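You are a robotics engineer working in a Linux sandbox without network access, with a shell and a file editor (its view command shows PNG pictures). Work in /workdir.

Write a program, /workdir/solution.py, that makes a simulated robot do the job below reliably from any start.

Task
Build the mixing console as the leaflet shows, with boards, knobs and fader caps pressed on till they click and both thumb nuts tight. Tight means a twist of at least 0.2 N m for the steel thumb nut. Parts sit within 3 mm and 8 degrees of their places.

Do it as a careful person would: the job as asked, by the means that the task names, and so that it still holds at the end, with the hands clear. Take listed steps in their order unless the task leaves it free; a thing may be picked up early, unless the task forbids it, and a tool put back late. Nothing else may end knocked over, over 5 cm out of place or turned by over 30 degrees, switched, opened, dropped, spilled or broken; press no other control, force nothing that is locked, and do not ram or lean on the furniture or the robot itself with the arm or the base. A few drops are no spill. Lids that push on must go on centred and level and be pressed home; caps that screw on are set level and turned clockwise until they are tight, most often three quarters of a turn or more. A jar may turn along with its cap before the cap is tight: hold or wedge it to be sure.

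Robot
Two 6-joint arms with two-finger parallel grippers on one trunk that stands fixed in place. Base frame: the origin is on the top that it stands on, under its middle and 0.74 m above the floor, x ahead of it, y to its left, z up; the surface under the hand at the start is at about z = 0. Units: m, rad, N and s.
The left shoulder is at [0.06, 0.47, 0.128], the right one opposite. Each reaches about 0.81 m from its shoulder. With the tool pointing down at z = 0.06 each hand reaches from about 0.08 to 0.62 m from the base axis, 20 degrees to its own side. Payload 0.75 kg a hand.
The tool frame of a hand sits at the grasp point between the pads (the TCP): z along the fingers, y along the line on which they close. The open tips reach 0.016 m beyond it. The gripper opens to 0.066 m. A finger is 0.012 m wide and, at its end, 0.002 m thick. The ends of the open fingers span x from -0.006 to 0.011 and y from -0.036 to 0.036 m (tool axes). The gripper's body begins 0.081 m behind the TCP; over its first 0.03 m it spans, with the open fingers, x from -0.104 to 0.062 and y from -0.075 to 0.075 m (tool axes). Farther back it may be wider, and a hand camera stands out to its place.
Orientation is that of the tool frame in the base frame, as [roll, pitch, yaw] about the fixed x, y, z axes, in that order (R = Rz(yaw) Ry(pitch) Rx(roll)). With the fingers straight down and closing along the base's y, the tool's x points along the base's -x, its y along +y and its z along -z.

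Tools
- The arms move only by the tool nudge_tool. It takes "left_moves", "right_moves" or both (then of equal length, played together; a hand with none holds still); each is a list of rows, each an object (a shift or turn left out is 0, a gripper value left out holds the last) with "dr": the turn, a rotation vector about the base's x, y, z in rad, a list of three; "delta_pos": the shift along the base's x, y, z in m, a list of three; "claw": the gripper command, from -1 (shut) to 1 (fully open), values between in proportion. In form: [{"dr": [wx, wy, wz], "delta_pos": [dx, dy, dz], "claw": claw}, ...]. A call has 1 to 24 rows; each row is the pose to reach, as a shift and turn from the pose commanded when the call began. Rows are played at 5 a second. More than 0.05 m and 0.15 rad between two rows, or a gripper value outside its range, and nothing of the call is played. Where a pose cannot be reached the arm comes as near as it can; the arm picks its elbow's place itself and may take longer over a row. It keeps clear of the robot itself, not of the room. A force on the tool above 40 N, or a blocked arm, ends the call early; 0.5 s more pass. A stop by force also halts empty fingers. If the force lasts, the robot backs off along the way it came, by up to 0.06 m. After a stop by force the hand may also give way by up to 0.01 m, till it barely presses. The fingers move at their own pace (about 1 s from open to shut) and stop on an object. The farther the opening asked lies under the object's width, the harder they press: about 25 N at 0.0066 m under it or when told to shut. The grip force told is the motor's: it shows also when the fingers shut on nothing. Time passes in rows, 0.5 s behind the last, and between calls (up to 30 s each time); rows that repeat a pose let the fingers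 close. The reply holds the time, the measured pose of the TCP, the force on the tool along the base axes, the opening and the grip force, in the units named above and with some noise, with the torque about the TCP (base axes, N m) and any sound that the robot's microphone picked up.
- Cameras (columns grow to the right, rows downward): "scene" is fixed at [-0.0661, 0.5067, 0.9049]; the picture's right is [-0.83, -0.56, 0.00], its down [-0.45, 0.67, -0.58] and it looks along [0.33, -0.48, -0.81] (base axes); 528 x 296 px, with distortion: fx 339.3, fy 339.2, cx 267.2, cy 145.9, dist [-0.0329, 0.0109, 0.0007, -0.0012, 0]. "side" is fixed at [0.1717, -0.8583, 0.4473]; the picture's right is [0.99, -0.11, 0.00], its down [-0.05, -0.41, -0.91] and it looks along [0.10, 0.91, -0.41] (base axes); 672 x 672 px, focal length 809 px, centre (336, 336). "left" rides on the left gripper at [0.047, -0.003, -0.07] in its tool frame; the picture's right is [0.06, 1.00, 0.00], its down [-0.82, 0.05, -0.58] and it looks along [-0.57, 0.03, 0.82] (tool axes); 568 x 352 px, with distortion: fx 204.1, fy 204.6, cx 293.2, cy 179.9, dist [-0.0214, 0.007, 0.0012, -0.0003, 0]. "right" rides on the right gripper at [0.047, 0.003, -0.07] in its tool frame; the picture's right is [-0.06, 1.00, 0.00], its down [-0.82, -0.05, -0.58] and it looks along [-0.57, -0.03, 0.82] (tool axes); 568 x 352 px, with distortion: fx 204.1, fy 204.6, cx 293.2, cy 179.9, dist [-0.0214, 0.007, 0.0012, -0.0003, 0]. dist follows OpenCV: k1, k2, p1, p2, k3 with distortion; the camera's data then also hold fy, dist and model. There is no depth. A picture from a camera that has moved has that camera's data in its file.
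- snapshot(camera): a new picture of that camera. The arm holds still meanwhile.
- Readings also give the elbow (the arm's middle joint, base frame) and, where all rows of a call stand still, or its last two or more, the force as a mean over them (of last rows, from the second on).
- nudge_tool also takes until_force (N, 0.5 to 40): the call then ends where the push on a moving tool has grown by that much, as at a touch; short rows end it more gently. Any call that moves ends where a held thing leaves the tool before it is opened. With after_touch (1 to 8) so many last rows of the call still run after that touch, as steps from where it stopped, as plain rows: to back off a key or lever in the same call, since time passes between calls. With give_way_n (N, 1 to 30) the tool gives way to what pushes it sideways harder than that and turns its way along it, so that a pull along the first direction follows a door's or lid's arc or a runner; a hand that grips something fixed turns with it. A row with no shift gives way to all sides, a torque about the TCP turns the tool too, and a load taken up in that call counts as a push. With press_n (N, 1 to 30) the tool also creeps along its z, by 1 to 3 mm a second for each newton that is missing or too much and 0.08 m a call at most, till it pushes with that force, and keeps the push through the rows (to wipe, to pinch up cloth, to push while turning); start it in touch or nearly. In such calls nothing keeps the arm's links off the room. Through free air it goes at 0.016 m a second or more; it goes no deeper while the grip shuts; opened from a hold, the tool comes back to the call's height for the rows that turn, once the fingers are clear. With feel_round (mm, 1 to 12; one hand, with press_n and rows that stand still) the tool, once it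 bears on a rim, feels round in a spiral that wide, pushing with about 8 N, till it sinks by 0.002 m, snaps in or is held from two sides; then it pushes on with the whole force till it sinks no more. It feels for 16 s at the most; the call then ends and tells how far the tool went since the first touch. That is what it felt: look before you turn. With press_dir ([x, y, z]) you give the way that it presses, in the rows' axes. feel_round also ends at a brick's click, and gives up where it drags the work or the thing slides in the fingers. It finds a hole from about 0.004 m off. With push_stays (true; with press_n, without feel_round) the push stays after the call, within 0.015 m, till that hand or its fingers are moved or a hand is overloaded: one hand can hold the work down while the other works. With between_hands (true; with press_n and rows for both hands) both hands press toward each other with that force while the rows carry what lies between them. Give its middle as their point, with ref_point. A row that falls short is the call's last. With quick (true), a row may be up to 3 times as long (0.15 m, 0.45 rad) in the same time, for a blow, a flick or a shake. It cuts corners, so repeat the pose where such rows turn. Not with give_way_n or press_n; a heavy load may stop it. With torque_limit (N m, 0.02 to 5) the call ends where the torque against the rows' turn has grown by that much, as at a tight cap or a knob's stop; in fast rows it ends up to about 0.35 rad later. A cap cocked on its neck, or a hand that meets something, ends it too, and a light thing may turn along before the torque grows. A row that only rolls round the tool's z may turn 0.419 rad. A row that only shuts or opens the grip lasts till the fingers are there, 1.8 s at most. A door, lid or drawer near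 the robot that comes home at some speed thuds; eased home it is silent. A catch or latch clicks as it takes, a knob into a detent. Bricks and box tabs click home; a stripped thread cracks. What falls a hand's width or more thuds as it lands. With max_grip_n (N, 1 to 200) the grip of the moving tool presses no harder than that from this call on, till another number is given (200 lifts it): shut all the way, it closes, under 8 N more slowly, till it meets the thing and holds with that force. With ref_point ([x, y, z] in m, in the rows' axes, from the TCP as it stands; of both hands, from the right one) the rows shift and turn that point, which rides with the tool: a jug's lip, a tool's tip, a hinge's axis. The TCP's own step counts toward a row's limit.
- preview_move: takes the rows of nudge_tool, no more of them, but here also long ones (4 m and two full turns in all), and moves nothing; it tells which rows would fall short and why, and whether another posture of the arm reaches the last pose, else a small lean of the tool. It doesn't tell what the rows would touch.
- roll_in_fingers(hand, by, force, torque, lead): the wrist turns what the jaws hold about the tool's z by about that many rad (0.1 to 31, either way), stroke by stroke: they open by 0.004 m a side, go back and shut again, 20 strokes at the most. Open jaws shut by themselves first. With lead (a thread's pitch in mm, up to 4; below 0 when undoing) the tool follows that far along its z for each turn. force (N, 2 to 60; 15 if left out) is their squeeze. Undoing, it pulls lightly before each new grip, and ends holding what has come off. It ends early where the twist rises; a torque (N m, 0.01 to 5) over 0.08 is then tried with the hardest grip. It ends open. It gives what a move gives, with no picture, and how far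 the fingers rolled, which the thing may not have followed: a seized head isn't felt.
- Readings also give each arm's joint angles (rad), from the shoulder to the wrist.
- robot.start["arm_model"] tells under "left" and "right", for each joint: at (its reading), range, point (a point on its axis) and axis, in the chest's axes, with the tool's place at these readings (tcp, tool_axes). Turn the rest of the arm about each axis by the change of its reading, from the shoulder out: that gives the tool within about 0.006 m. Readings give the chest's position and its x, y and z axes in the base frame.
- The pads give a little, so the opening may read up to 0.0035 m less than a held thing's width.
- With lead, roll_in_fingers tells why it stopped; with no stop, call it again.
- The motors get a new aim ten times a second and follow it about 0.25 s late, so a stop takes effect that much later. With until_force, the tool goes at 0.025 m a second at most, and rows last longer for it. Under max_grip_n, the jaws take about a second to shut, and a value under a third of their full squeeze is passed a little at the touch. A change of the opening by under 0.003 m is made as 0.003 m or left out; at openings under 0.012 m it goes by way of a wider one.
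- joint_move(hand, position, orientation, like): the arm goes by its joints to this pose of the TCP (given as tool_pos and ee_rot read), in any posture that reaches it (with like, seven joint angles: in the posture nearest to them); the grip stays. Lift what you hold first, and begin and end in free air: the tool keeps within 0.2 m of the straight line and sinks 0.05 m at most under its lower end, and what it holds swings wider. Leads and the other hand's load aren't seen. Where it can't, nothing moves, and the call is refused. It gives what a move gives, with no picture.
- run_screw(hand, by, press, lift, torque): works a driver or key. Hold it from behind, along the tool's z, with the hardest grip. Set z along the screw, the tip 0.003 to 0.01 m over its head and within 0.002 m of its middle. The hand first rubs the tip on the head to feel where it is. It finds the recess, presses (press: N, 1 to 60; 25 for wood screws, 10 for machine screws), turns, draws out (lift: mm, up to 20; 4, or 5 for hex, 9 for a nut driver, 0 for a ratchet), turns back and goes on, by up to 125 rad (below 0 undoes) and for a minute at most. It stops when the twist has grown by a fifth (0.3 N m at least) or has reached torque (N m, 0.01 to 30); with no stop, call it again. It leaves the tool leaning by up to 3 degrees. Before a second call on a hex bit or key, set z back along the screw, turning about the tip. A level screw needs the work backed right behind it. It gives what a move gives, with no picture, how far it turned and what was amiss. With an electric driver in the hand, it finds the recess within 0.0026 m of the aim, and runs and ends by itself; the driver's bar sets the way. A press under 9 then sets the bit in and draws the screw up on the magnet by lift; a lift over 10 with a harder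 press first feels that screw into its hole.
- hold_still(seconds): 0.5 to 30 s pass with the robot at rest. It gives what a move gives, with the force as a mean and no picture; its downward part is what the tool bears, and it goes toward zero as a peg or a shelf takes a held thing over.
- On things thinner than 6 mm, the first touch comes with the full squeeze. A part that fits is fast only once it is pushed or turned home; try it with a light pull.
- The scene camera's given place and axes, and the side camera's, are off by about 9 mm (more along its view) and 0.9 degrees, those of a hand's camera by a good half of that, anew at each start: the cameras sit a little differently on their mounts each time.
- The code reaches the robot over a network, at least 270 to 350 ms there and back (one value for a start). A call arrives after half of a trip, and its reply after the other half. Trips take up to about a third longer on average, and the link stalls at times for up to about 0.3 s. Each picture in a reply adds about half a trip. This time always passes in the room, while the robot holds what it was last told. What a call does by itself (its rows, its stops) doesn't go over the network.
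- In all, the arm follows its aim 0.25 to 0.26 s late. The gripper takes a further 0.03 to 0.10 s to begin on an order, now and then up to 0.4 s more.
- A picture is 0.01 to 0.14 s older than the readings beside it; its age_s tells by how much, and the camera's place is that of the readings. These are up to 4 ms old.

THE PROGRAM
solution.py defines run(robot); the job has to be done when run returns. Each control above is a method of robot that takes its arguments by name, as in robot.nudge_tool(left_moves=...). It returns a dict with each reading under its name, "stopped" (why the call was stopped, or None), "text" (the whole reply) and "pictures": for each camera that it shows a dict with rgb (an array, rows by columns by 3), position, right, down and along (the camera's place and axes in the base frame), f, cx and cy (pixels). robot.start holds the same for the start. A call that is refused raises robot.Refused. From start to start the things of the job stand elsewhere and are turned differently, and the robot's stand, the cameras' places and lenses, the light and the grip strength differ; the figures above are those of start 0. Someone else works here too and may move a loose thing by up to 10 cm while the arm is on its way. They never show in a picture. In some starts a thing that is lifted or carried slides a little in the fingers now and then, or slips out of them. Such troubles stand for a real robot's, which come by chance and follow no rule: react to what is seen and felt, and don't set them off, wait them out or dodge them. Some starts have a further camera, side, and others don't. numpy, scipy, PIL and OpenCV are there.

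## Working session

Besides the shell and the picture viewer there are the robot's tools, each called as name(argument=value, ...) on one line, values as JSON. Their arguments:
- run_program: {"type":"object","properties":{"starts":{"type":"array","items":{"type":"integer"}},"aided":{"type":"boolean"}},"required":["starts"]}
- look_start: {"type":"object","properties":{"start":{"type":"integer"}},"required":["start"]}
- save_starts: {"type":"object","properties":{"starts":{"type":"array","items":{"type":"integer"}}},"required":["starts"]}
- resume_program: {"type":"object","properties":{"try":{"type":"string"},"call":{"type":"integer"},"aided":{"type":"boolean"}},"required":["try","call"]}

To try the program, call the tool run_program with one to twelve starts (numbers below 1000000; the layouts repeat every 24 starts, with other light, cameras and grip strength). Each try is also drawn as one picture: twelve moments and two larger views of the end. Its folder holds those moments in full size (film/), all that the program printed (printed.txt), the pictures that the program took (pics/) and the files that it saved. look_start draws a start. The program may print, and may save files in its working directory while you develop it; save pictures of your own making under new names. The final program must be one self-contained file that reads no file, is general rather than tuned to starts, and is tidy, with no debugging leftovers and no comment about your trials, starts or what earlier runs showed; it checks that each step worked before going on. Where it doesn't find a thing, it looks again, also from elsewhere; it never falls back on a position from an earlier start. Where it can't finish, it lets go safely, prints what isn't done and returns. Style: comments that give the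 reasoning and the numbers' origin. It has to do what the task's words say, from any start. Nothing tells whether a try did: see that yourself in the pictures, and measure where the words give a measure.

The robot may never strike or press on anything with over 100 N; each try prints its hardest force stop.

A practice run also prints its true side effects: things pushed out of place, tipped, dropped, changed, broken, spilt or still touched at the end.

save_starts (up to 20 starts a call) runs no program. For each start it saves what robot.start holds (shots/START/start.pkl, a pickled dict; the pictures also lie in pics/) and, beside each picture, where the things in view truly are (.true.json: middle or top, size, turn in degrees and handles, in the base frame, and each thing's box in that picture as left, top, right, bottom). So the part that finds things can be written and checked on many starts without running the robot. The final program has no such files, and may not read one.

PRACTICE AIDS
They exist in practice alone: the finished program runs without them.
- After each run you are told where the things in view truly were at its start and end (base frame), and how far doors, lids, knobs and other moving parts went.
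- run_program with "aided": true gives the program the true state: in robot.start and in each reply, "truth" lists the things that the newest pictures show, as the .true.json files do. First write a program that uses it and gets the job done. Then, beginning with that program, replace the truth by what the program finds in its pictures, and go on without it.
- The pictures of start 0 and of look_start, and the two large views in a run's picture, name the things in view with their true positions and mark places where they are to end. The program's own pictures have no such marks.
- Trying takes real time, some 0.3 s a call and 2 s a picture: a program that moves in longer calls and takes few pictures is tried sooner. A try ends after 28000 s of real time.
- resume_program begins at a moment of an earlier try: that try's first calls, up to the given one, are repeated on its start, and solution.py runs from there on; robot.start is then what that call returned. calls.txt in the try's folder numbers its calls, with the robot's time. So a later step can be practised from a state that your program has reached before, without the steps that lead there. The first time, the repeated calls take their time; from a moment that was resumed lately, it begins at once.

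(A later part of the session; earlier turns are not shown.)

```bash
cd /workdir && cat src/k_plan.py src/l_work.py
```

```text
# ---------------------------------------------------------------------------
# Choosing arm, grip and way, by reach and by room for the hand.
# ---------------------------------------------------------------------------

# The hand behind its fingers (mm, tool axes; middles and half sizes): the
# fingers' rails, the block opposite the camera, the camera, the wrist.
HAND_BOXES = np.array([[[0, 0, -115], [38, 75, 34]], [[-60, 0, -118], [58, 27, 34]],
                       [[48, 0, -92], [22, 25, 32]], [[0, 0, -180], [40, 40, 50]]]) * MM
# The robot's own post with its pole, and the feet of the arms.
STAND = Shape([cylinder(0, 0, 98, 0, 70, BLACK)] + [cylinder(60, y, 215, 0, 25, BLACK) for y in (470, -470)]
              + [cylinder(-0.1 * z, 0, 44, z, z + 15, BLACK) for z in range(70, 400, 30)]
              + [cylinder(60, y, 130, z, z + 20, BLACK) for y in (470, -470) for z in range(25, 160, 40)])
HAND_CORNERS = np.array([middle + half * signs for middle, half in HAND_BOXES
                         for signs in itertools.product((1, -1), repeat=3)])
SIDE_LIMIT = 0.59  # beyond the feet there may be a wall, or other people's things
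FOOT_CLEARANCE = 0.125  # of a rising part, from an arm's axis
TRAVEL_HEIGHT = 0.068  # under a carried part: the console is 55 mm high at its handles
OVERVIEW_HEIGHT = 0.12  # of an empty hand's TCP: a whole board shows from there
APPROACH = 0.03  # the last of the way to a grip or a seat is straight down
# The frame is the tool's pose in the part's. A makeshift only serves to lay the part somewhere handier.
Grip = collections.namedtuple("Grip", "name frame width cost makeshift")
Plan = collections.namedtuple("Plan", "cost arm grip opening end")


def tool_at(tip, yaw=0.0, lean=0.0):
    """The tool's pose from where its fingertips are. A lean leaves the pads upright."""
    return pose(tip, turn(UP * yaw) @ DOWN @ turn([0, lean, 0])) @ pose(-UP * TIP)


def grips_of(part):
    """The pads touch near their tips, so those reach far down: a part then pivots least."""
    round_about = range(0, 360, 30)
    # For each way to grip: the tips' place (mm), the width there (mm), the yaws, a cost.
    ways = {"meter": [((0, 0, 8), 48, (90, 270), 0), ((0, 0, 8), 29.8, (0, 180), 0.4)],
            # By the fader's body, near the middle; or else by the potentiometer.
            "board": [((0, 6, 4.5), 12, (90, 270), 0), ((0, SHAFT_Y - 1, 4.5), 13.7, (90, 270), 0.4)],
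            # At a handle's inner end the plate's weight has no lever to pivot it between the pads.
            "plate": [((x, 0.07 * y, 18), 10.5, (90, 270), 0) for x, y in HANDLES],
            "cap": [((0, 0, 4), 13.8, (90, 270), 0), ((0, 0, 4), 21.9, (0, 180), 0.15)],
            "knob": [((0, 0, 5), 18, round_about, 0)],
            "nut": [((0, 0, 5), 24.2, round_about, 0)]}[part.kind]
    # A leaning tip's lower corner dips, so it is set a little higher.
    return [Grip((tip, yaw, lean), tool_at((tip + UP * abs(lean) / 25) * MM, yaw * DEG, lean * DEG), width * MM,
                 cost + (lean / 30) ** 2, cost > 0.3 or abs(lean) > 25)
            for tip, width, yaws, cost in ways for yaw in yaws for lean in (0, -12, 12, -22, 22, -32, 32)]


def box_distance(points, middle, half):
    beyond = np.abs(points - middle) - half
    return (norm(np.maximum(beyond, 0)) + np.minimum(beyond.max(axis=-1), 0)).min(initial=1.0)


def overhead(arm, tool):
    """The pose above a tool pose at which the hand, or the part in it, passes over everything."""
    lack = OVERVIEW_HEIGHT - tool[2, 3]
    if arm.held:
        shape = arm.held.shape  # a long part dips if it pivots
        lack = TRAVEL_HEIGHT + 0.13 * shape.radius - apply(tool @ arm.held.frame, shape.corners)[:, 2].min()
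    return arm.within_reach(raised(tool, max(0, lack)), 0.08)


def turns_of(frame, period):
    """The poses in which a thing of some period looks as it does in frame."""
    return [frame @ pose(yaw=yaw) for yaw in np.arange(0, 2 * np.pi - DEG, max(period, 30 * DEG))]


class Planner:
    """Plans among the things as they lie now; part is the one that is to be moved."""

    def __init__(self, arms, parts, part=None):
        self.arms, self.part, self.efforts = arms, part, {}
        self.points = np.vstack([STAND.skin] + [apply(other.pose, other.shape.skin)
                                                for other in parts if other.found and other is not part])
        self.tall = self.points[self.points[:, 2] > 0.045]
        # Where the leaflet stands at the far side of the table, a wall may be right behind it.
        far = self.tall[:, 0].max() - 0.02
        self.limits = np.array([max(far, 0.62) if far > 0.45 else np.inf, SIDE_LIMIT])

    def wall_room(self, points):
        return (self.limits - np.abs(points[:, :2])).min()

    def foot_room(self, frame):
        """How far the part, at some pose, is from the arms' feet."""
        skin = apply(frame, self.part.shape.skin)
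        return min(norm((skin - arm.shoulder)[:, :2]).min() for arm in self.arms) - FOOT_CLEARANCE

    def finger_room(self, tool, opening):
        """Distance to the nearest thing. Each finger widens from its tip as FINGER_EDGES tell."""
        x, y, z = apply(inverse(tool), self.points[norm(self.points - tool[:3, 3]) < 0.1]).T
        back, out = np.minimum(TIP - z, 0.08), np.abs(y) - opening / 2
        return np.max([-back, x - 9 * MM - 0.2 * back, -x - 5 * MM - 0.365 * back,
                       out - 2 * MM - 0.44 * back, 0.1 * back - out], axis=0).min(initial=1.0)

    def hand_room(self, arm, tool):
        points = apply(inverse(tool), self.tall)
        # The forearm runs from the wrist towards the shoulder, about level.
        wrist = apply(tool, -UP * WRIST_TO_TOOL)
        towards = arm.shoulder - wrist
        forearm = apply(inverse(pose(wrist, yaw=np.arctan2(towards[1], towards[0]))), self.tall)
        return min(box_distance(points[:, None], *HAND_BOXES.transpose(1, 0, 2)),
                   box_distance(forearm[self.tall[:, 2] > 0.17], [0.1, 0, 0], [0.1, 0.025, 0.025]),
                   self.wall_room(apply(tool, HAND_CORNERS)))

    def effort(self, arm, tool, opening):
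        """What speaks against working at a pose: 0 if nothing, 1 if it is tight, inf if it can't be."""
        key = arm.hand, round(opening, 4), (tool.round(4) + 0.0).tobytes()
        if key not in self.efforts:
            self.efforts[key] = np.inf
            margin = min(arm.margin(tool), arm.margin(raised(tool, APPROACH)))
            if margin > 0.02:
                # The robot keeps the middles of its fingers 0.14 m from the middle of its foot.
                middles = apply(tool, [[0, side * (opening / 2 + 9 * MM), -0.04] for side in (1, -1)])
                body = norm(middles - arm.shoulder * [1, 1, 0] - [0.01, 0, 0.03]).min() - 0.14
                fingers, hand = self.finger_room(tool, opening), self.hand_room(arm, tool)
                if fingers > -2 * MM and hand > -5 * MM and body > 0:
                    lacks = np.maximum(1 - np.array([margin / 0.3, fingers / (4 * MM), hand / 0.025, body / 0.02]), 0)
                    self.efforts[key] = lacks ** 2 @ [1, 1.5, 2, 2]
        return self.efforts[key]

    def carry(self, start, ends, makeshift=False):
        """The best way for one arm to take the part from a pose to one of some others."""
        best = Plan(np.inf, None, None, None, None)
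        grips = [grip for grip in grips_of(self.part) if makeshift or not grip.makeshift]
        for arm, grip in itertools.product(self.arms, grips):
            tool = start @ grip.frame
            # Between close neighbours the fingers open less wide.
            cost, opening = min((self.effort(arm, tool, grip.width + spare) + extra, grip.width + spare)
                                for spare, extra in ((14 * MM, 0), (8 * MM, 0.2)))
            cost += grip.cost + 0.3 * self.part.failures[arm.hand, grip.name]
            if cost < best.cost:
                roll = arm.angles_for(tool)[5]
                for index, end in enumerate(ends):
                    total = cost + self.effort(arm, end @ grip.frame, grip.width + 8 * MM)
                    if total < best.cost:
                        total += 0.02 * abs(roll) + 0.05 * abs(arm.angles_for(end @ grip.frame)[5] - roll)
                        best = min(best, Plan(total, arm, grip, opening, index), key=lambda plan: plan.cost)
        return best

    def table_room(self, frame, points):
        """How far the part, lying at some pose, is from what stands on the table under some points."""
        shape = self.part.shape
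        return box_distance(apply(inverse(frame), points * [1, 1, 0]), shape.centre, shape.high - shape.centre)

    def way_out(self):
        """The shift along the table that takes the part clear of an arm's foot; mostly none."""
        def cost(shift):
            frame = pose(shift) @ self.part.pose
            room = self.table_room(frame, self.points[len(STAND.skin):])
            return max(0, -self.foot_room(frame)) + 2 * max(0, 3 * MM - room) + 0.1 * norm(shift)

        lengths = np.arange(0, 0.05, 0.01) if self.foot_room(self.part.pose) < -3 * MM else [0]
        return min((turn(UP * angle * DEG) @ [length, 0, 0] for length in lengths for angle in range(0, 360, 30)), key=cost)

    def free_places(self, yaw):
        """A dozen poses on the table where the part has room, roomy ones between the arms first."""
        options, result = [], []
        for place in grid([0.07, -0.3], [0.35, 0.3], 0.02).reshape(-1, 3):
            near = self.points[norm(self.points[:, :2] - place[:2]) < self.part.shape.radius + 0.04]
            for turned in np.arange(0, min(self.part.period, np.pi), np.pi / 4):
                frame = pose(place, yaw=yaw + turned)
                room = self.table_room(frame, near)
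                if room > 0.01:
                    options.append((min(room, 0.035) - 0.1 * norm(place - [0.21, 0, 0]) - MM * turned, frame))
        for _, frame in sorted(options, key=lambda option: -option[0]):
            if len(result) < 12 and all(norm((frame - other)[:3, 3]) > 0.05 for other in result):
                result.append(frame)
        return result

    def relay(self, start, ends):
        """The best way to lay the part down between the arms, for a second grip: a plan and that pose."""
        best, place = Plan(np.inf, None, None, None, None), None
        for free in self.free_places(yaw_of(ends[0])):
            for stop in turns_of(free, np.pi)[:1 + (self.part.period > np.pi)]:
                stops = turns_of(stop, self.part.period)
                first = self.carry(start, stops, makeshift=True)
                if first.cost < best.cost:
                    cost = first.cost + self.carry(stop, ends).cost
                    if cost < best.cost:
                        best, place = first._replace(cost=cost), stops[first.end]
        return best, place

    def viewpoint(self, arm, spot, height):
        """A tool pose that has a spot on the table in the part of the picture above the fingers."""
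        options = []
        for lean, aside in itertools.product((5, -12, 25), (0, -0.25, 0.25, -0.5, 0.5)):
            # That part's middle is 11 degrees off the tool's axis.
            eye = spot + height * np.array([np.tan((lean - 11) * DEG), aside * np.sign(arm.shoulder[1] - spot[1]), 1])
            tool = pose(eye, DOWN @ turn([0, lean * DEG, 0])) @ pose(-arm.camera.frame[:3, 3])
            if norm((tool[:3, 3] - arm.shoulder)[:2]) > 0.18:  # nearer to its shoulder the arm swings wildly
                options.append((self.effort(arm, tool, FULL_OPENING) + abs(lean - 5) / 100 + abs(aside) / 2, tool))
        cost, tool = min(options, key=lambda option: option[0], default=(np.inf, None))
        return tool if cost < np.inf else None

    def way_room(self, arm, stops):
        room = 1.0
        for start, end in zip(stops, stops[1:]):
            start, end = arm.angles_for(start), arm.angles_for(end)
            way = None if start is None or end is None else way_between(start, end, 12)
            if way is None:
                return -1.0
            for angles in way:
                tool = arm.base.frame @ forward(angles + arm.joints.errors)[0]
                room = min(room, self.hand_room(arm, tool), self.finger_room(tool, arm.opening),
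                           0.008 + 0.1 * arm.margin(tool))
                if arm.held:
                    shape, frame = arm.held.shape, tool @ arm.held.frame
                    room = min(room, box_distance(apply(inverse(frame), self.tall), shape.centre, shape.high - shape.centre),
                               self.wall_room(apply(frame, shape.corners)), self.foot_room(frame) + 0.02)
        return room

    def route(self, arm, start, goal):
        """Stops from one high pose to another: straight, or by a roomier spot where the hand turns."""
        enough = min(0.018, self.way_room(arm, [start, start]), self.way_room(arm, [goal, goal])) - 0.004
        best, middle = (self.way_room(arm, [start, goal]), [goal]), (start[:3, 3] + goal[:3, 3]) / 2
        offsets = sorted(itertools.product((0, -0.07, 0.07, -0.14, 0.14), (0, -0.08, 0.08), (0, 0.08)), key=norm)
        for offset in offsets:
            stops = [pose(middle + offset, start[:3, :3]), pose(middle + offset, goal[:3, :3]), goal]
            if best[0] < enough and min(map(arm.margin, stops[:2])) > 0:
                best = max(best, (self.way_room(arm, [start] + stops), stops), key=lambda pair: pair[0])
        note("  route", best[0] * 1e3, enough * 1e3, len(best[1])) if len(best[1]) > 1 or best[0] < 0.01 else None  #DEV
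        return best[1]


# ---------------------------------------------------------------------------
# Looking round, picking up and putting down. One arm works at a time.
# ---------------------------------------------------------------------------

# Spots that cover the table within the arms' reach: a picture from 0.27 m
# shows a strip 0.17 m deep and 0.6 m wide.
SPOTS = np.array([[x, y, 0] for y in (-0.25, 0.25) for x in np.linspace(0.49, -0.05, 7)])
HIGH_VIEW = 0.37  # from there the whole case shows, and the fingers clear the leaflet


class Worker:
    def __init__(self, robot):
        self.link, belief = Link(robot), Belief()
        self.arms = [Arm(self.link, belief, hand) for hand in HANDS]
        self.sight = Sight(self.link, belief)
        self.parts, self.parked = self.sight.parts, set()
        self.case, self.leaflet, self.plate = self.parts[:3]

    def planner(self, part=None):
        return Planner(self.arms, self.parts, part)

    # Getting about

    def fly(self, arm, goal, opening):
        start = overhead(arm, arm.tool.pose)
        if start[2, 3] > arm.tool.pose[2, 3] + 8 * MM:
            arm.move(start, 0.02)
        for stop in self.planner(arm.held).route(arm, start, overhead(arm, goal)):
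            arm.move(stop, opening=None if arm.held else opening)

    def park(self, arm):
        if arm not in self.parked:
            self.fly(arm, tool_at(arm.shoulder * [1, 0.87, 0] + [0.23, 0, 0.23]), FULL_OPENING)
            self.parked.add(arm)

    def travel(self, arm, goal, opening=FULL_OPENING):
        """Takes the other arm out of the way, and this one to above a pose."""
        for other in self.arms:
            if other is not arm:
                self.park(other)
        self.parked.discard(arm)
        self.fly(arm, goal, opening)

    # Looking round

    def search(self, wanted, near=None, height=0.27, only=None, rounds=3):
        """Looks from spot after spot, each round from other places, till the wanted things are found."""
        for wider, farther, higher in ((1, 0, 0), (1.4, 0.045, 0.02), (0.4, 0.02, 0.05))[:rounds]:
            spots = SPOTS * [1, wider, 1] + [farther, 0, 0]
            if near is not None:
                close = near * [1, 1, 0] + np.outer(np.add((0, 0.09, -0.09), farther), [1, 0, 0])
                spots = np.vstack([close, spots[np.argsort(norm(spots - near))]])
            for spot in spots:
                if all(part.found for part in wanted):
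                    return True
                arm = min(self.arms, key=lambda arm: norm(arm.shoulder - spot))
                tool = self.planner().viewpoint(arm, spot, height + higher)
                note("SEARCH", spot * 100, height, tool is not None, [p.name for p in wanted if not p.found][:6])  #DEV
                if tool is not None:
                    self.travel(arm, tool)
                    self.sight.take_stock(arm, self.sight.snap(arm), only)
        return all(part.found for part in wanted)

    def find_case(self):
        for arm in self.arms:
            self.sight.take_stock(arm, self.sight.snap(arm, calibrate=True), [self.case])
        # Till the leaflet is found the hands stay higher than it is, or over the case.
        if not self.search([self.case], np.array([0.3, 0, 0]), HIGH_VIEW, [self.case]):
            raise Setback("the case wasn't found")
        # Seen with the hand turned two ways, the case tells each arm's errors.
        for arm in sorted(self.arms, key=lambda arm: norm(arm.tool.pose[:3, 3] - self.case.place)):
            side = np.sign(arm.shoulder[1])
            for yaw, opening in ((0, 0.04), (-1.2 * side, FULL_OPENING)):
                self.travel(arm, tool_at(self.case.place + [0.02, 0.07 * side, 0.14], yaw), opening)
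                self.sight.take_stock(arm, self.sight.snap(arm, calibrate=True), [self.case])

    def survey(self):
        """One look round. What it misses is searched for when it is needed."""
        self.search([self.leaflet], apply(self.case.pose, [0.01, 0.2, 0]), HIGH_VIEW, [self.case, self.leaflet])
        self.search(self.parts[2:], rounds=1)

    def inspect(self, arm, part):
        """Checks from above that a loose part is still there, and how it and its neighbours lie."""
        view = self.sight.snap(arm)
        self.sight.take_stock(arm, view)
        if not part.found:
            raise Setback(f"the {part.name} is no longer there")
        self.sight.check_way_round(arm, view, part)

    # Handling

    def plan_for(self, part, ends):
        """A plan to take a part to one of the ends, or else to a stop on the table: then that too."""
        planner = self.planner(part)
        plan, stop = planner.carry(part.pose, ends), None
        if plan.cost > 1.5:
            first, place = planner.relay(part.pose, ends)
            if first.cost + 1 < plan.cost:
                plan, stop = first, place
        if plan.arm is None:
            raise Setback(f"no arm can take the {part.name} to its place")
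        note("PLAN", part.name, plan.cost, plan.arm.hand, "open", plan.opening * 1e3, "grip", plan.grip.cost, "margin", plan.arm.margin(part.pose @ plan.grip.frame), plan.arm.margin((ends[plan.end] if stop is None else stop) @ plan.grip.frame), None if stop is None else stop[:2, 3] * 1e3)  #DEV
        return plan, stop

    def go_over(self, part, ends):
        """Brings a hand over a part, planning anew as long as the part isn't as it was thought to lie."""
        for _ in range(4):
            plan, stop = self.plan_for(part, ends)
            before = part.pose
            self.travel(plan.arm, before @ plan.grip.frame)
            self.inspect(plan.arm, part)
            moved = step_between(before, part.pose)
            if norm(moved[3:]) < 0.012 and norm(moved[:3]) < 20 * DEG:
                return plan, stop
        raise Setback(f"the {part.name} doesn't stay in one place")

    def pick(self, part, plan):
        arm, grip = plan.arm, plan.grip
        part.failures[arm.hand, grip.name] += 1  # if this is needed again, another grip is preferred
        arm.set_opening(plan.opening)
        arm.move(raised(part.pose @ grip.frame, APPROACH), 0.02)
        if not self.sight.look(arm, [part])[part]:
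            part.found = False
            raise Setback(f"the {part.name} isn't under the hand")
        arm.move(raised(part.pose @ grip.frame, 5 * MM), 0.006)
        arm.settle(part.pose @ grip.frame, UP * TIP, MM)
        arm.set_opening(0)
        note("  shut", arm.opening * 1e3); check(part, "shut")  #DEV
        if not -4 * MM < arm.opening - grip.width < 2 * MM:  # the pads give a little
            arm.set_opening(plan.opening)
            raise Setback(f"the fingers didn't get the {part.name}")
        part.hang_on(arm.tool)
        arm.held, part.grip, part.source = part, grip, part.pose
        # The pads centre it as they shut. Later it can only slide and pivot between them.
        pads = inverse(part.frame) @ pose(UP * TIP)
        part.loosen(carried(spread([6, 4, 2] if part is self.plate else [1, 1.5, 2], [0.5, 1, 0.4]), pads))
        part.leeway = carried(spread([3 if part is self.plate else 0.7, 5, 0.7], [1, 0.2, 3]), pads)
        shift = self.planner(part).way_out()
        if shift.any():
            note("  way out", shift * 1e3)  #DEV
            arm.move(pose(shift + UP * 4 * MM) @ arm.tool.pose, 0.005, free=False)
            part.source = pose(shift) @ part.source
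        arm.move(arm.within_reach(raised(arm.tool.pose, APPROACH)), 0.008)
        seen = self.sight.look(arm, [part])[part]
        self.check_hold(arm)
        if seen is False:
            raise Setback(f"the {part.name} isn't in the fingers as it should be")

    def check_hold(self, arm):
        part = arm.held
        note("  inhand", part.kind, twist_of(part.frame @ part.grip.frame) * U, part.last, arm.opening * 1e3); check(part, "held")  #DEV
        if arm.opening < 0.5 * part.grip.width:
            raise Setback(f"the {part.name} has left the fingers")

    def release(self, arm):
        """Lets go without any push left, and rises straight up."""
        arm.bear(0, UP * TIP)
        arm.held = None
        arm.set_opening(arm.opening + 9 * MM)
        arm.move(arm.within_reach(raised(arm.tool.pose, APPROACH)), 0.008)

    def put_down(self, arm, place):
        part = arm.held
        note("PUT DOWN", part.name, place[:2, 3] * 1e3)  #DEV
        self.travel(arm, place @ inverse(part.frame))
        self.sight.look(arm, [self.case, part])
        goal = place @ inverse(part.frame)
        arm.move(raised(goal, 0.012), 0.015)
        arm.move(raised(goal, -2.5 * MM), 0.004, free=False)  # a little beyond, to be sure of touch
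        part.lay_down(part.pose, 3, 2)
        self.release(arm)

    def recover(self):
        """Gets both hands empty after a setback."""
        for arm in self.arms:
            part = arm.held
            if part:
                arm.set_opening(0)
            if part and arm.opening > 0.5 * part.grip.width:
                self.put_down(arm, part.source)
            elif part:
                part.lay_down(part.pose, 3, 2)
                arm.held, part.found = None, False
```

```bash
cd /workdir && cat src/m_job.py src/e_fingers.py
```

```text
# ---------------------------------------------------------------------------
# Building the console.
# ---------------------------------------------------------------------------

# How far above its seat a part meets the frame, pins, stud, shaft or lever that guide it.
ENTRIES = {"meter": 5.7 * MM, "board": 9 * MM, "plate": 20 * MM, "nut": 12 * MM, "knob": 12 * MM, "cap": 10 * MM}
# Pushes (N) that are tried in turn till a part clicks.
PUSHES = {"board": (14, 20, 26), "knob": (16, 20, 25), "cap": (10, 15, 22)}
NUT_LEVEL = 36  # a nut drops this far down its stud before the thread takes it
PITCH = 1 * MM  # of the M6 studs
STROKE = 5.0  # rad: the last joint has 6.1
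NUT_CLEAR, NUT_LIGHT = 0.036, 0.0215  # openings round the 24 mm nut: free of it, and pressing with 10 N
TIGHT = 0.2  # N m, as asked; more is applied, since the twist is only reckoned from the motor
# Where else (mm) a part is offered when it lands on top of its guide.
PECKS = 0.8 * np.array([(0, 0), (1, 0), (-1, 0), (0, 1), (0, -1), (1, 1), (-1, -1), (1, -1), (-1, 1),
                        (2, 0), (-2, 0), (0, 2), (0, -2)])


class Seat:
    """Where a part belongs: a place (mm) in the frame of the case or of a board."""

    def __init__(self, name, kind, base, place, colour=None):
        self.name, self.kind, self.colour, self.base = name, kind, colour, base
        self.frame, self.entry = pose(np.array(place) * MM), ENTRIES[kind]
        self.part, self.fast, self.done = None, False, False

    @property
    def pose(self):
        return self.base.pose @ self.frame

    def offset(self, part):
        return twist_of(inverse(self.pose) @ part.pose)


class Builder(Worker):
    def __init__(self, robot):
        super().__init__(robot)
        case, boards = self.case, [part for part in self.parts if part.kind == "board"]
        # In the leaflet's order.
        self.seats = [Seat("meter", "meter", case, (0, METER_Y, FLOOR))]
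        self.seats += [Seat(f"{colour} board", "board", case, (x, BOARD_Y, BOARD_LEVEL), colour)
                       for colour, x in LANES.items()]
        self.seats.append(Seat("faceplate", "plate", case, (0, 0, PLATE_LEVEL)))
        self.seats += [Seat(f"{where} thumb nut", "nut", case, (*stud, NUT_LEVEL))
                       for where, stud in zip(("front", "rear"), STUDS)]
        self.seats += [Seat(f"{board.colour} board's knob", "knob", board, (0, SHAFT_Y, 20)) for board in boards]
        self.seats += [Seat(f"{board.colour} fader cap", "cap", board, (0, LEVER_Y, 20), board.colour) for board in boards]

    def fetch(self, seat):
        """Gets a part for a seat into a hand that can put it there, and returns that arm."""
        parts = [part for part in self.parts if part.loose and (part.kind, part.colour) == (seat.kind, seat.colour)]
        part = min(parts, key=lambda part: (not part.found, norm(part.place - seat.pose[:3, 3])))
        if not self.search([part], part.place if part.place.any() else None):
            raise Setback(f"the {part.name} wasn't found")
        for _ in range(3):
            frames = turns_of(seat.frame, part.period)
            plan, stop = self.go_over(part, [seat.base.pose @ frame for frame in frames])
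            self.pick(part, plan)
            if stop is None:
                seat.frame = frames[plan.end]
                return plan.arm
            self.put_down(plan.arm, stop)
        raise Setback(f"the {part.name} can't be brought within reach of its place")

    def look_at_console(self, arm, part):
        seen = self.sight.look(arm, [self.case, part])
        if arm.held:
            self.check_hold(arm)
        if seen[self.case] is False:
            self.case.found = False
            raise Setback("the console isn't where it was")
        return seen[part]

    def insert(self, arm, seat):
        """Offers the held part to its guide with a light touch, at places a little apart, till it sinks."""
        part = arm.held

        def goal(height, shift=(0, 0)):
            tool = raised(seat.pose, height) @ inverse(part.frame)
            return stepped(tool, np.r_[0, 0, 0, tool[:2, :2] @ shift * MM, 0])

        if part is self.plate:
            # It hides the case, so first it is held too far across: then the case's end shows.
            across = 0.5 * (seat.pose - goal(0))[:3, 3] * [1, 1, 0]
            self.travel(arm, pose(across) @ goal(0))
            self.look_at_console(arm, part)
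        self.travel(arm, goal(0))
        self.look_at_console(arm, part)
        arm.move(goal(seat.entry + 0.012), 0.01)
        self.look_at_console(arm, part)
        for shift in PECKS:
            point = part.frame[:3, 3]
            arm.settle(goal(seat.entry + 4 * MM, shift), point, 0.35 * MM, part.shape.radius * (part.period > DEG))
            before = arm.tool.pose[:3, :2].T @ ((part.place - seat.pose[:3, 3]) * [1e3, 1e3, 0])  #DEV
            arm.creep(arm.miss(goal(seat.entry - 7 * MM, shift), point), point, free=False)
            note("  PECK", part.kind, shift, before, seat.offset(part) * U, arm.tool.pose[:3, :2].T @ ((part.place - seat.pose[:3, 3]) * [1e3, 1e3, 0]))  #DEV
            sunk = max(seat.entry - 4 * MM, seat.entry / 2)
            if seat.offset(part)[5] < sunk:
                self.look_at_console(arm, part)
                note("  sunk?", seat.offset(part) * U)  #DEV
                if seat.offset(part)[5] < sunk and tilt_of(part.pose) < 6 * DEG:
                    return
            arm.creep(np.r_[0, 0, 0, 0, 0, seat.entry + 4 * MM - seat.offset(part)[5]], point, free=False)
            self.look_at_console(arm, part)
            if tilt_of(part.pose) > 2 * DEG:
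                arm.move(goal(seat.entry + 0.01), 0.005)
        raise Setback(f"the {part.name} doesn't go in")

    def lower(self, arm, seat):
        """Slides the held part down its guide as far as it goes freely."""
        part = arm.held
        for _ in range(4):
            height = seat.offset(part)[5]
            if height < 2 * MM:
                return
            arm.move(raised(arm.tool.pose, -min(height + MM, 7 * MM)), 0.0025, free=False)
            note("  lower", seat.offset(part) * U, arm.force)  #DEV
            if seat.offset(part)[5] > height - MM:
                return

    def press(self, arm, point, forces):
        """Presses harder and harder till a click is heard."""
        for force in forces:
            if not self.link.clicks:
                arm.bear(force, point)
                note("  press", force, arm.force, arm.tool.pose[:3, 3] * 1e3, self.link.clicks)  #DEV
        return self.link.clicks > 0

    def put_in(self, seat):
        arm = self.fetch(seat)
        part, self.link.clicks = arm.held, 0
        self.insert(arm, seat)
        self.lower(arm, seat)
        # From here on the part stays in the console, whatever happens to the grip.
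        seat.part, point, part.leeway, arm.held = part, part.frame[:3, 3], None, None
        part.reset(seat.frame, spread(0.3, 0.3), seat.base)
        try:
            self.press(arm, point, PUSHES.get(part.kind, ()))
        finally:
            self.release(arm)
        seat.fast = self.link.clicks > 0 and part.kind in PUSHES
        self.check_seat(arm, seat)

    def check_seat(self, arm, seat):
        part = seat.part
        self.travel(arm, arm.tool.pose)
        part.leeway = spread([3, 3, 1], [1.5, 1.5, 4])
        seen = self.look_at_console(arm, part)
        note("SEATED", seat.name, seen, seat.fast, seat.offset(part) * U); check(part, "seated")  #DEV
        part.leeway = None
        if not seen and not seat.fast:
            part.lay_down(part.pose, 3, 2)
            seat.part, part.found = None, False
            raise Setback(f"the {part.name} isn't in its place")

    def hand_over(self, seat, tip, opening):
        """Brings the handier arm upright over a point (mm) of a seat. Returns it, and the tool's pose there."""
        planner, frames = self.planner(seat.part), [tool_at(np.array(tip) * MM, yaw * DEG) for yaw in range(0, 360, 30)]

        def cost(option):
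            arm, tool = option[0], seat.pose @ option[1]
            effort = planner.effort(arm, tool, opening)
            return effort if effort == np.inf else effort + 0.05 * abs(arm.angles_for(tool)[5]) + 0.1 * (arm in self.parked)

        arm, frame = min(itertools.product(self.arms, frames), key=cost)
        self.travel(arm, seat.pose @ frame)
        self.look_at_console(arm, seat.part)
        arm.move(raised(seat.pose @ frame, APPROACH), 0.015, opening)
        self.look_at_console(arm, seat.part)
        return arm, frame

    def press_on_top(self, seat):
        """Presses with the shut fingertips, which can't slide as a grip can."""
        tip = {"board": (0, 6, 12.6), "knob": (0, 0, 17), "cap": (0, 0, 12.5)}[seat.kind]
        arm, frame = self.hand_over(seat, tip, 0)
        self.link.clicks = 0
        arm.move(raised(seat.pose @ frame, 0.014), 0.005)
        arm.settle(raised(seat.pose @ frame, 0.008), UP * TIP, 0.7 * MM)
        arm.creep(arm.miss(seat.pose @ frame, UP * TIP), UP * TIP, free=False)
        seat.fast = self.press(arm, UP * TIP, (15, 22, 28, 33))
        arm.bear(0, UP * TIP)
        self.check_seat(arm, seat)

    def tighten(self, seat):
        """Spins a nut down with a light grip, which slips before the case can turn along; then twists it tight."""
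        nut, snug = seat.part, False
        arm, frame = self.hand_over(seat, (0, 0, 5), NUT_CLEAR)
        save_state(self, "tighten")  #DEV
        arm.move(raised(seat.pose @ frame, 5 * MM), 0.006)
        for _ in range(16):
            arm.roll(-STROKE / 2 - arm.joints.readings[5], 0.4, NUT_CLEAR)
            self.look_at_console(arm, nut)
            note("  nut", seat.offset(nut) * U); check(nut); check(self.case)  #DEV
            tip = apply(seat.pose, UP * (seat.offset(nut)[5] + 4.5 * MM))
            arm.settle(tool_at(tip, yaw_of(arm.tool.pose[:3, :3] @ DOWN)), UP * TIP, 0.4 * MM)
            before = arm.joints.readings[5]
            if snug:
                snug = arm.roll(0.5, 0.04, 0, torque_limit=1.5 * TIGHT)
                # As a check the joint's spring is wound up to that twist again: the nut has to stand it.
                arm.roll(1.8 * TIGHT / STIFFNESS[5], 0.02, None)
                seat.fast = snug and arm.twist > 1.2 * TIGHT
                if seat.fast:
                    break
            else:
                snug = arm.roll(STROKE, 0.4, NUT_LIGHT, torque_limit=0.1) or arm.twist > 0.12
            nut.frame = raised(nut.frame, (before - arm.joints.readings[5]) / (2 * np.pi) * PITCH)
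            nut.loosen(spread(0, [0, 0, 0.3]))
        self.release(arm)
        self.check_seat(arm, seat)

    def fill(self, seat):
        if not self.search([self.case], self.case.place, HIGH_VIEW):
            raise Setback("the console wasn't found")
        if seat.part is None:
            self.put_in(seat)
        if not seat.fast and seat.kind in PUSHES:
            self.press_on_top(seat)
        if not seat.fast and seat.kind == "nut":
            save_state(self, "nut on")  #DEV
            self.tighten(seat)
        if not seat.fast and seat.kind not in ("meter", "plate"):
            raise Setback(f"the {seat.name} isn't fast")
        self.sight.join(seat.part, self.case)
        seat.done = True

    def persist(self, step, *arguments):
        """Tries a step again after each setback, some times at most."""
        for _ in range(6):
            try:
                self.recover()
                step(*arguments)
                return True
            except Setback as setback:
                note("SETBACK", setback); save_state(self, "setback")  #DEV
                print(f"Setback: {setback}.")
        return False

    def build(self):
        if self.case.found or self.persist(self.find_case) and self.persist(self.survey):  #DEV
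#REL        if self.persist(self.find_case) and self.persist(self.survey):
            for seat in self.seats:
                if not seat.done: note("SEAT", seat.name); save_state(self, seat.name)  #DEV
                # The parts under the faceplate have to be in before it goes on, and it before the rest.
                if not seat.done and not self.persist(self.fill, seat) and seat.kind in ("meter", "board", "plate"):
                    break
        for arm in self.arms:
            self.persist(self.park, arm)
        missing = [seat.name for seat in self.seats if not seat.done]
        print(f"Not done: {', '.join(missing)}." if missing else "The console is built.")


def run(robot):
    Builder(robot).build()

# ---------------------------------------------------------------------------
# The fingers as their own camera sees them. They tell how the camera sits on
# its mount, and they hide part of each picture.
# ---------------------------------------------------------------------------

# Straight outline edges of the finger on the tool's +y side (mm, tool axes, y
# from its pad), triangulated from pictures at several openings: along the
# back, across the tip, and along the far side of the pad.
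FINGER_EDGES = np.array([[[18.96, 25.15, -35.97], [8.27, 1.75, 17.23]],
                         [[5.32, -0.08, 17.32], [-3.97, -0.07, 15.68]],
                         [[-2.07, 0.08, 14.89], [-28.24, 7.5, -56.78]]])
# The stretch of each edge that is clear of corners and of the finger's root.
FINGER_STRETCHES = (np.linspace(0.35, 0.95, 24), np.linspace(0.2, 0.8, 8), np.linspace(0.05, 0.9, 30))
# The rounded root of the finger, which stands out towards the camera.
FINGER_ROOT = np.array([[22.8, 5.6, -44.7], [23.2, 25.6, -43.4], [24.3, 26.4, -49.3], [23.0, 45.0, -56.4],
                        [14.6, 45.0, -65.8], [14.6, 28.0, -65.8], [11.1, 7.0, -65.9]])


def on_finger(points, side, opening):
    return (points * MM + [0, opening / 2, 0]) * [1, side, 1]


def finger_trace(view, tool, opening):
    """The fingers' edges in the tool's frame; tool is that frame in the camera's."""
    points, along = [], []
    for side in (1, -1):
        for (start, end), stretch in zip(on_finger(FINGER_EDGES, side, opening), FINGER_STRETCHES):
            points.append(start + np.outer(stretch, end - start))
            along.append(np.tile(side * (end - start) / norm(end - start), (len(stretch), 1)))
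    points, along = np.concatenate(points), np.concatenate(along)
    keep = view.shows(view.project(apply(tool, points)))
    dark, behind = np.full((keep.sum(), 3), 35.0), np.full((keep.sum(), 3), 125.0)
    return Trace(points[keep], along[keep], dark, behind, np.zeros(keep.sum(), int))


def hide_fingers(view, tool, opening):
    for side in (1, -1):
        edges = view.project(apply(tool, on_finger(FINGER_EDGES.reshape(-1, 3), side, opening)))
        root = view.project(apply(tool, on_finger(FINGER_ROOT, side, opening)))
        for corners in (np.vstack([edges, root[-2:]]), root):
            hull = cv2.convexHull(np.rint(corners).astype(np.int32))
            cv2.fillConvexPoly(view.open, hull, 0)
            cv2.polylines(view.open, [hull], True, 0, 5)
```

```bash
cd /workdir && cat src/i_spot.py src/j_sight.py
```

```text
# ---------------------------------------------------------------------------
# Spotting a thing on the mat by its colours, with no idea of where it lies.
# ---------------------------------------------------------------------------

MAT = (115, 140, 122)
GLARE = 40  # added to strong colours, to lie between how they look with and without it


def tint(rgb):
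    """A colour's difference from the mat's; logarithmic, so that the light shifts all alike."""
    return np.log((np.float32(rgb) + 15) / (np.float32(MAT) + 15)) @ OPPONENT.T


def tint_picture(view):
    """All tints of a view, less the cast that the mat shows in it."""
    tints, cast = tint(view.smooth), np.zeros(3, np.float32)
    samples = tints[::6, ::6][view.open[::6, ::6] > 0]
    for width in (0.1, 0.07, 0.05, 0.04):
        weights = np.exp(-0.5 * (norm((samples - cast) * [0.2, 1, 1]) / width) ** 2)
        cast = np.float32((weights @ samples + cast) / (weights.sum() + 1))
    return tints - cast


def is_strong(tints):
    return norm(tints[..., 1:]) > 0.3


def likeness(seen, wanted):
    """1 where a tint leaves the mat's in the wanted direction and far enough, down to 0."""
    # Glare washes a strong colour out, so there the brightness counts little and the hue much.
    strong = is_strong(wanted)
    weights = np.float32(np.where(strong[..., None], [0.25, 1, 1], 1))
    seen, wanted = seen * weights, wanted * weights
    along = (seen * wanted).sum(axis=-1) / norm(wanted)
    aligned = np.clip(along / (norm(seen) + 1e-6), 0, 1) ** 3
    return np.clip(along / (0.4 * norm(wanted)), 0, 1) * np.where(strong, aligned ** 2, aligned)


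def bareness(seen):
    """1 for the mat, in light or shade."""
    return np.clip(2 - norm(seen * np.float32([0.3, 1, 1])) / 0.08, 0, 1)


def scattered(points, count):
    """Some of the points, as far from each other as can be."""
    picked, distance = [], norm(points - points.mean(axis=0))
    for _ in range(min(count, len(points))):
        picked.append(points[np.argmax(distance)])
        distance = np.minimum(distance, norm(points - picked[-1]))
    return np.array(picked)


class Pattern:
    """Groups of points that should show a colour each, and a ring that should show the mat."""

    def __init__(self, groups, ring, height, step, period=2 * np.pi):
        # The thing itself hides the mat behind it, so the ring is tried at foot and top.
        self.points = np.float32(np.vstack([points for points, _ in groups] + [ring, ring + UP * height]))
        self.wanted = np.vstack([np.tile(tint(colour), (len(points), 1)) for points, colour in groups])
        sizes = np.array([len(points) for points, _ in groups] + [len(ring)])
        self.members = np.float32(np.repeat(np.eye(len(sizes)), sizes, axis=0))
        self.weights = np.r_[np.sqrt(sizes[:-1]) / np.sqrt(sizes[:-1]).sum(), 1]
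        self.radius, self.step, self.period = norm(ring).max(), step, period
        self.yaws = np.linspace(0, period, int(0.6 * period * self.radius / step) + 1, endpoint=False)
        angles = np.arange(6) * np.pi / 3
        self.core = 0.4 * norm(ring).min() * np.c_[np.cos(angles), np.sin(angles), 0 * angles]
        self.core = np.vstack([self.core, np.zeros(3)]) + UP * groups[0][0][:, 2].mean()

    @staticmethod
    def sample(view, points):
        pixels = np.float32(view.project(points))
        return cv2.remap(view.tints, pixels, None, cv2.INTER_LINEAR), view.shows(pixels)

    def scores(self, view, room, places, yaws):
        """From 0 to 1 for each place and yaw; room is the room's frame in the camera's."""
        turns = np.float32(room[:3, :3] @ turn(np.outer(yaws, UP)))
        seen, shown = self.sample(view, self.points @ turns.transpose(0, 2, 1) + np.float32(apply(room, places))[:, None])
        count = len(self.wanted)
        ring = bareness(seen[:, count:])
        if is_strong(self.wanted[0]):  # more of its own colour: it is the corner of something larger
            ring = ring - 0.7 * likeness(seen[:, count:], self.wanted[0]) ** 2
        ring = np.maximum(*np.split(ring * shown[:, count:], 2, axis=1))
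        match = np.hstack([likeness(seen[:, :count], self.wanted), ring])
        shown = shown[:, :len(self.members)]
        # A hidden point counts as a poor match, but less than one that is seen.
        means = np.where(shown, match, 0.05) @ self.members / (np.where(shown, 1, 0.25) @ self.members)
        return np.exp(np.log(np.maximum(0.97 * means, 0) + 0.03) @ self.weights)

    def spot(self, view, room, middle, reach, count):
        """The best few poses within reach of a point, as (score, pose) pairs."""
        places = grid(middle - reach, middle + reach, self.step).reshape(-1, 3)
        places = places[view.shows(view.project(apply(room, places[:, None] + self.core))).any(axis=1)]
        hopeful = []
        for some in np.array_split(places, len(places) // 20000 + 1) if len(places) else ():
            seen, shown = self.sample(view, apply(room, some[:, None] + self.core))
            hopeful += list(some[(likeness(seen, self.wanted[0]) * shown).sum(axis=1) > 0.3 * shown.sum(axis=1)])
        if not hopeful:
            return []
        places, found = np.array(hopeful[:30000]), []
        table = np.array([self.scores(view, room, places, [yaw]) for yaw in self.yaws])
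        while len(found) < count and table.max() > 0.12:
            row, column = np.unravel_index(table.argmax(), table.shape)
            near = norm(places - places[column]) < self.radius
            alike = np.abs(wrap(self.yaws - self.yaws[row], self.period)) < 2
            # The same thing seen end for end is a rival.
            for rivals in (table * np.outer(alike, near), table * np.outer(~alike, near)):
                row, column = np.unravel_index(rivals.argmax(), table.shape)
                if rivals.max() > 0.12:
                    found.append(self.refine(view, room, places[column], self.yaws[row]))
            table[:, near] = 0
        return found

    def refine(self, view, room, place, yaw):
        for size in (0.6 * self.step, 0.3 * self.step):
            tried = place + size * GUESSES[:80, :3] * [1, 1, 0], yaw + 1.5 * size / self.radius * GUESSES[:80, 3]
            scores = self.scores(view, room, *tried)
            place, yaw = (values[np.argsort(-scores)[:4]].mean(axis=0) for values in tried)
        return scores.max(), pose(place, yaw=yaw)


def pattern_of(shape, period=2 * np.pi):
    """Takes a pattern from a shape as it looks from above."""
    size = shape.high - shape.low
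    step = np.clip(0.2 * size[:2].min(), 3 * MM, 10 * MM)
    ground = grid(shape.low - 0.012, shape.high + 0.012, step / 4)
    rays = ground.reshape(-1, 3) - 10 * UP
    depth, colour = shape.cast(10 * UP, rays)
    points = 10 * UP + np.minimum(depth, 1)[:, None] * rays
    names = np.array([MAT, BLACK, WHITE, *COLOURS.values()])
    name = likeness(tint(colour)[:, None], tint(names[1:])).argmax(axis=1)
    groups = []
    for index in range(len(names) - 1):
        inside = np.uint8((name == index) & np.isfinite(depth)).reshape(ground.shape[:2])
        inside = cv2.erode(inside, np.ones((3, 3), np.uint8)).ravel() > 0
        if inside.sum() >= 12:
            groups.append((inside.sum(), scattered(points[inside], int(1.6 * inside.sum() ** 0.35)),
                           np.median(colour[inside], axis=0) + GLARE * (index > 1)))
    groups.sort(key=lambda group: -group[0])
    groups = [group[1:] for group in groups if group[0] > 0.02 * groups[0][0]]  # a coarse search misses details
    covered = np.uint8(np.isfinite(depth)).reshape(ground.shape[:2])
    # The ring keeps 5 mm off at least, as bright colours bleed that far.
    away = cv2.distanceTransform(1 - covered, cv2.DIST_L2, 5) - max(3, 5 * MM / (step / 4))
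    return Pattern(groups, scattered(ground[(away > 0) & (away < 1.3)], 16), min(size[2], 15 * MM), step, period)


def leaflet_pattern():
    card = apply(LEAFLET_REST, grid([-0.205, 0.005], [0.205, 0.12], 0.05).reshape(-1, 3))
    ring = [[x, -0.012, 0.007] for x in np.linspace(-0.2, 0.2, 9)]
    ring += [[x, y, 0] for x in (-0.222, 0.222) for y in (0.005, 0.02, 0.035)]
    return Pattern([(card, WHITE)], apply(LEAFLET_REST, ring), 0.01, 0.014)


# ---------------------------------------------------------------------------
# Finding the things and keeping track of them.
# ---------------------------------------------------------------------------

# A thing looks the same after this turn.
PERIODS = {"cap": np.pi, "knob": DEG, "nut": DEG}
# Turned end for end about this y, a thing looks nearly the same: its fader or its dial stays in place.
FALSE_MIDDLES = {"board": -13 * MM, "meter": 1.5 * MM}


class Part(Node):
    def __init__(self, belief, kind, shape, colour=None):
        super().__init__(belief, np.eye(4), np.zeros((6, 6)))
        self.kind, self.shape, self.colour = kind, shape, colour
        self.name = f"{colour} {kind}" if colour else kind
        self.period = PERIODS.get(kind, 2 * np.pi)
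        self.rest = LEAFLET_REST if kind == "leaflet" else np.eye(4)
        self.pattern = leaflet_pattern() if kind == "leaflet" else pattern_of(shape, self.period)
        self.roughness = spread(2, 3) * (kind == "leaflet")  # of the easel's lean and ledge
        self.found = False
        self.leeway = None  # how it may slide unseen
        self.best_share = 0.0  # of its edges that matched since it was picked up
        self.grip, self.source, self.failures = None, None, collections.Counter()

    @property
    def place(self):
        return self.pose[:3, 3]

    @property
    def loose(self):
        return self.parent is None and self.kind not in ("case", "leaflet")

    def lay_down(self, frame, degrees, millimetres):
        """Takes it to lie on the table, about under a pose."""
        flat = frame @ inverse(self.rest)
        doubt = carried(spread([0.05, 0.05, degrees], [millimetres, millimetres, 0.1]), inverse(self.rest))
        self.reset(pose(flat[:3, 3] * [1, 1, 0], yaw=yaw_of(flat)) @ self.rest, doubt + self.roughness)
        # The leaflet's long edge tells little of where its ends are.
        along = 20 if self.kind == "leaflet" else 4
        self.found, self.leeway = True, spread([0, 0, min(8, 0.25 / self.shape.radius)], [along, 4, 0])


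class Sight:
    def __init__(self, link, belief):
        self.link, self.belief = link, belief
        # Large things come first, so that no corner of them is taken for a small one.
        things = [("case", case_shape()), ("leaflet", leaflet_shape()), ("plate", plate_shape())]
        things += [("board", board_shape(colour), name) for name, colour in COLOURS.items()]
        things += [("meter", meter_shape())] + [("cap", cap_shape(colour), name) for name, colour in COLOURS.items()]
        things += [("nut", nut_shape())] * len(STUDS) + [("knob", knob_shape())] * len(LANES)
        self.parts = [Part(belief, *thing) for thing in things]

    def check_mount(self, arm, view):
        """Finds how the camera sits on the hand from where it sees the fingers."""
        frame, covariance = self.belief.expect(arm.tool, arm.camera)

        def make_trace(tool):
            return finger_trace(view, tool, arm.opening)

        start = search(view, make_trace, frame, covariance)
        fit = fit_edges(view, make_trace, start, frame, covariance + spread(0.1, 0.3), (12, 6, 3))
        note("mount", arm.hand, fit.share, fit.count)  #DEV
        if fit.share > 0.6:
            self.belief.learn(arm.tool, arm.camera, fit)

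    def snap(self, arm, calibrate=False):
        view = arm.take_picture(self.link.call("snapshot", camera=arm.hand)["pictures"][arm.hand])
        if calibrate:
            self.check_mount(arm, view)
        hide_fingers(view, inverse(arm.camera.frame), arm.opening)
        return view

    def join(self, part, whole):
        """From now on a part is seen as a piece of another."""
        whole.shape = whole.shape.joined(part.shape, apply(inverse(whole.pose), part.place))
        whole.pattern = pattern_of(whole.shape)
        self.parts.remove(part)

    def neighbours(self, arm, part, frame):
        """The other parts that may hide a part or lie behind it, with their poses in the camera's frame."""
        camera, middle, result = inverse(arm.camera.pose), apply(frame, part.shape.centre), []
        for other in self.parts:
            if other.found and other is not part:
                seen = camera @ other.pose
                centre = apply(seen, other.shape.centre)
                apart = norm(centre / norm(centre) - middle / norm(middle))
                if apart < 1.2 * (other.shape.radius / norm(centre) + part.shape.radius / norm(middle)):
                    result.append((other, seen))
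        return result

    def fit(self, arm, view, part, frame, covariance):
        others = self.neighbours(arm, part, frame)

        def make_trace(guess):
            # Most of an error is the camera's, so all that isn't in the hand shares it.
            shared = guess @ inverse(frame)
            bodies = [(other.shape, seen if arm.held in (part, other) else shared @ seen) for other, seen in others]
            return trace(view, part.shape, guess, bodies, MAT)

        start = search(view, make_trace, frame, covariance)
        # A wide reach mends a poor start, but may lure a good one to other edges.
        fit = max((fit_edges(view, make_trace, start, frame, 2 * covariance + spread(0.3, 0.5), reaches)
                   for reaches in ((6, 3), (2, 2))), key=lambda fit: fit.share)
        # Blur makes a thing seem up to half a pixel larger or smaller, and so nearer or farther.
        eye = inverse(fit.frame)[:3, 3]
        error = 0.4 * norm(eye) / (view.focal[0] * part.shape.radius)
        fit.inexact = fit.inexact + spread(1.5 * error / DEG, 0) + part.roughness
        # A held part shows the same error in picture after picture, so each counts for less.
        fit.inexact[3:, 3:] += np.outer(eye, eye) * error ** 2 * (6 if part is arm.held else 1)
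        fit.moved = twist_of(inverse(frame) @ fit.frame); part.last = arm.camera.frame[:3, :3] @ (fit.frame - frame)[:3, 3] * 1e3  #DEV
        return fit

    def track(self, arm, view, part):
        """Looks for a part where it is expected or may have slid to; None if too little of it shows."""
        frame, covariance = self.belief.expect(part, arm.camera)
        fit, leeway, slid = self.fit(arm, view, part, frame, covariance), part.leeway, False
        DBG.fits.append((part, fit))  #DEV
        if fit.count < 10:
            return None
        if leeway is not None and (fit.share < 0.65 or fit.gain(frame, covariance, leeway) > 3):
            wider = self.fit(arm, view, part, frame, covariance + leeway)
            slid = wider.count >= 12 and wider.share > max(0.65, fit.share - 0.02, 0.84 * part.best_share)
            slid = slid and wider.gain(frame, covariance, leeway) > 3
            if slid:
                note("  SLID", part.name, fit.share, wider.share, wider.gain(frame, covariance, leeway), wider.moved * U); DBG.fits[-1] = part, wider  #DEV
                part.loosen(leeway)
                fit = wider
        part.best_share = max(part.best_share, fit.share) if part is arm.held else 0.0
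        if fit.share > 0.55:
            self.belief.learn(part, arm.camera, fit)
        return bool(fit.share > 0.55)

    def check_way_round(self, arm, view, part):
        """Tries a part that has a near twin the other way round too, and keeps the better."""
        if part.kind in FALSE_MIDDLES:
            frame = inverse(arm.camera.pose) @ part.pose
            twin = frame @ pose([0, 2 * FALSE_MIDDLES[part.kind], 0], yaw=np.pi)
            same, other = (self.fit(arm, view, part, guess, spread([0.3, 0.3, 1], [1, 4, 0.5])) for guess in (frame, twin))
            note("  way round", part.name, same.share, other.share)  #DEV
            if other.share > same.share + 0.04:
                part.lay_down(arm.camera.pose @ other.frame, 20, 50)
                self.belief.learn(part, arm.camera, other)

    def find(self, arm, view, part):
        """Searches the mat for a part: first by its colours, then by its edges."""
        camera, covariance = self.belief.expect(arm.camera, None)
        room, pattern, tilt = inverse(camera), part.pattern, np.sqrt(np.trace(covariance[:3, :3]) / 3)
        slip = max(0.7 * pattern.step, 0.1 * pattern.radius)
        doubt = carried(spread(np.array([tilt, tilt, 0.7 * pattern.step / pattern.radius]) / DEG,
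                               np.array([slip, slip, 0.1 * pattern.step]) / MM), inverse(part.rest))
        # A cut-off corner of a large thing can look like a small one, so those have to show whole.
        least_shown = np.interp(pattern.radius, (0.04, 0.07, 0.12), (0.93, 0.65, 0.5))
        least_score = np.interp(pattern.radius, (0.02, 0.07), (0.45, 0.25))
        fits = []
        for score, place in pattern.spot(view, room, camera[:3, 3], 1.15 * camera[2, 3], 5):
            frame, points = room @ place @ part.rest, apply(room @ place, pattern.points)
            bodies = [(other.shape, seen) for other, seen in self.neighbours(arm, part, frame)
                      if other.shape.radius >= part.shape.radius]
            taken = cast_all(bodies, points.mean(axis=0, keepdims=True), MAT)[0][0]
            if score > least_score and np.isinf(taken) and view.shows(view.project(points)).mean() > least_shown:
                eye = np.r_[0, 0, 0, inverse(frame)[:3, 3]]
                fit = self.fit(arm, view, part, frame, doubt + np.outer(eye, eye) * (0.01 + tilt) ** 2)
                DBG.cands.append((part.name, score, fit.share, fit.count, place[:2, 3])); DBG.tried.append((part, fit, frame))  #DEV
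                if fit.share > 0.7:
                    fits.append((score * fit.share ** 4, fit))
        if fits:
            fit = max(fits, key=lambda pair: pair[0])[1]
            part.lay_down(camera @ fit.frame, 20, 50)
            self.belief.learn(part, arm.camera, fit)
            DBG.fits.append((part, fit)); check(part, "found")  #DEV

    def look(self, arm, parts):
        """Takes a picture and tracks some parts in it."""
        view = self.snap(arm)
        result = {part: self.track(arm, view, part) for part in parts}; show(view); return result  #DEV
        return {part: self.track(arm, view, part) for part in parts}

    def take_stock(self, arm, view, parts=None):
        """Checks that the things in view are still there, and searches it for the missing ones."""
        view.tints = tint_picture(view)
        lying = [part for part in parts or self.parts if part.parent is None]
        for part in lying:
            offset = part.place - arm.camera.pose[:3, 3]
            if part.found and norm(offset[:2]) < part.shape.radius - offset[2]:
                points = apply(inverse(arm.camera.pose) @ part.pose, part.shape.fixed_edges[0][::5])
                shown = view.shows(view.project(points)).mean()
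                # Only a full and steep view can tell that a thing is gone.
                telling = part.loose and shown > 0.7 and norm(offset[:2]) < -0.6 * offset[2]
                if shown > 0.3 and self.track(arm, view, part) is False and telling:
                    note("  GONE", part.name)  #DEV
                    part.found = False
        for part in lying:
            if not part.found:
                self.find(arm, view, part)
        show(view)  #DEV
```

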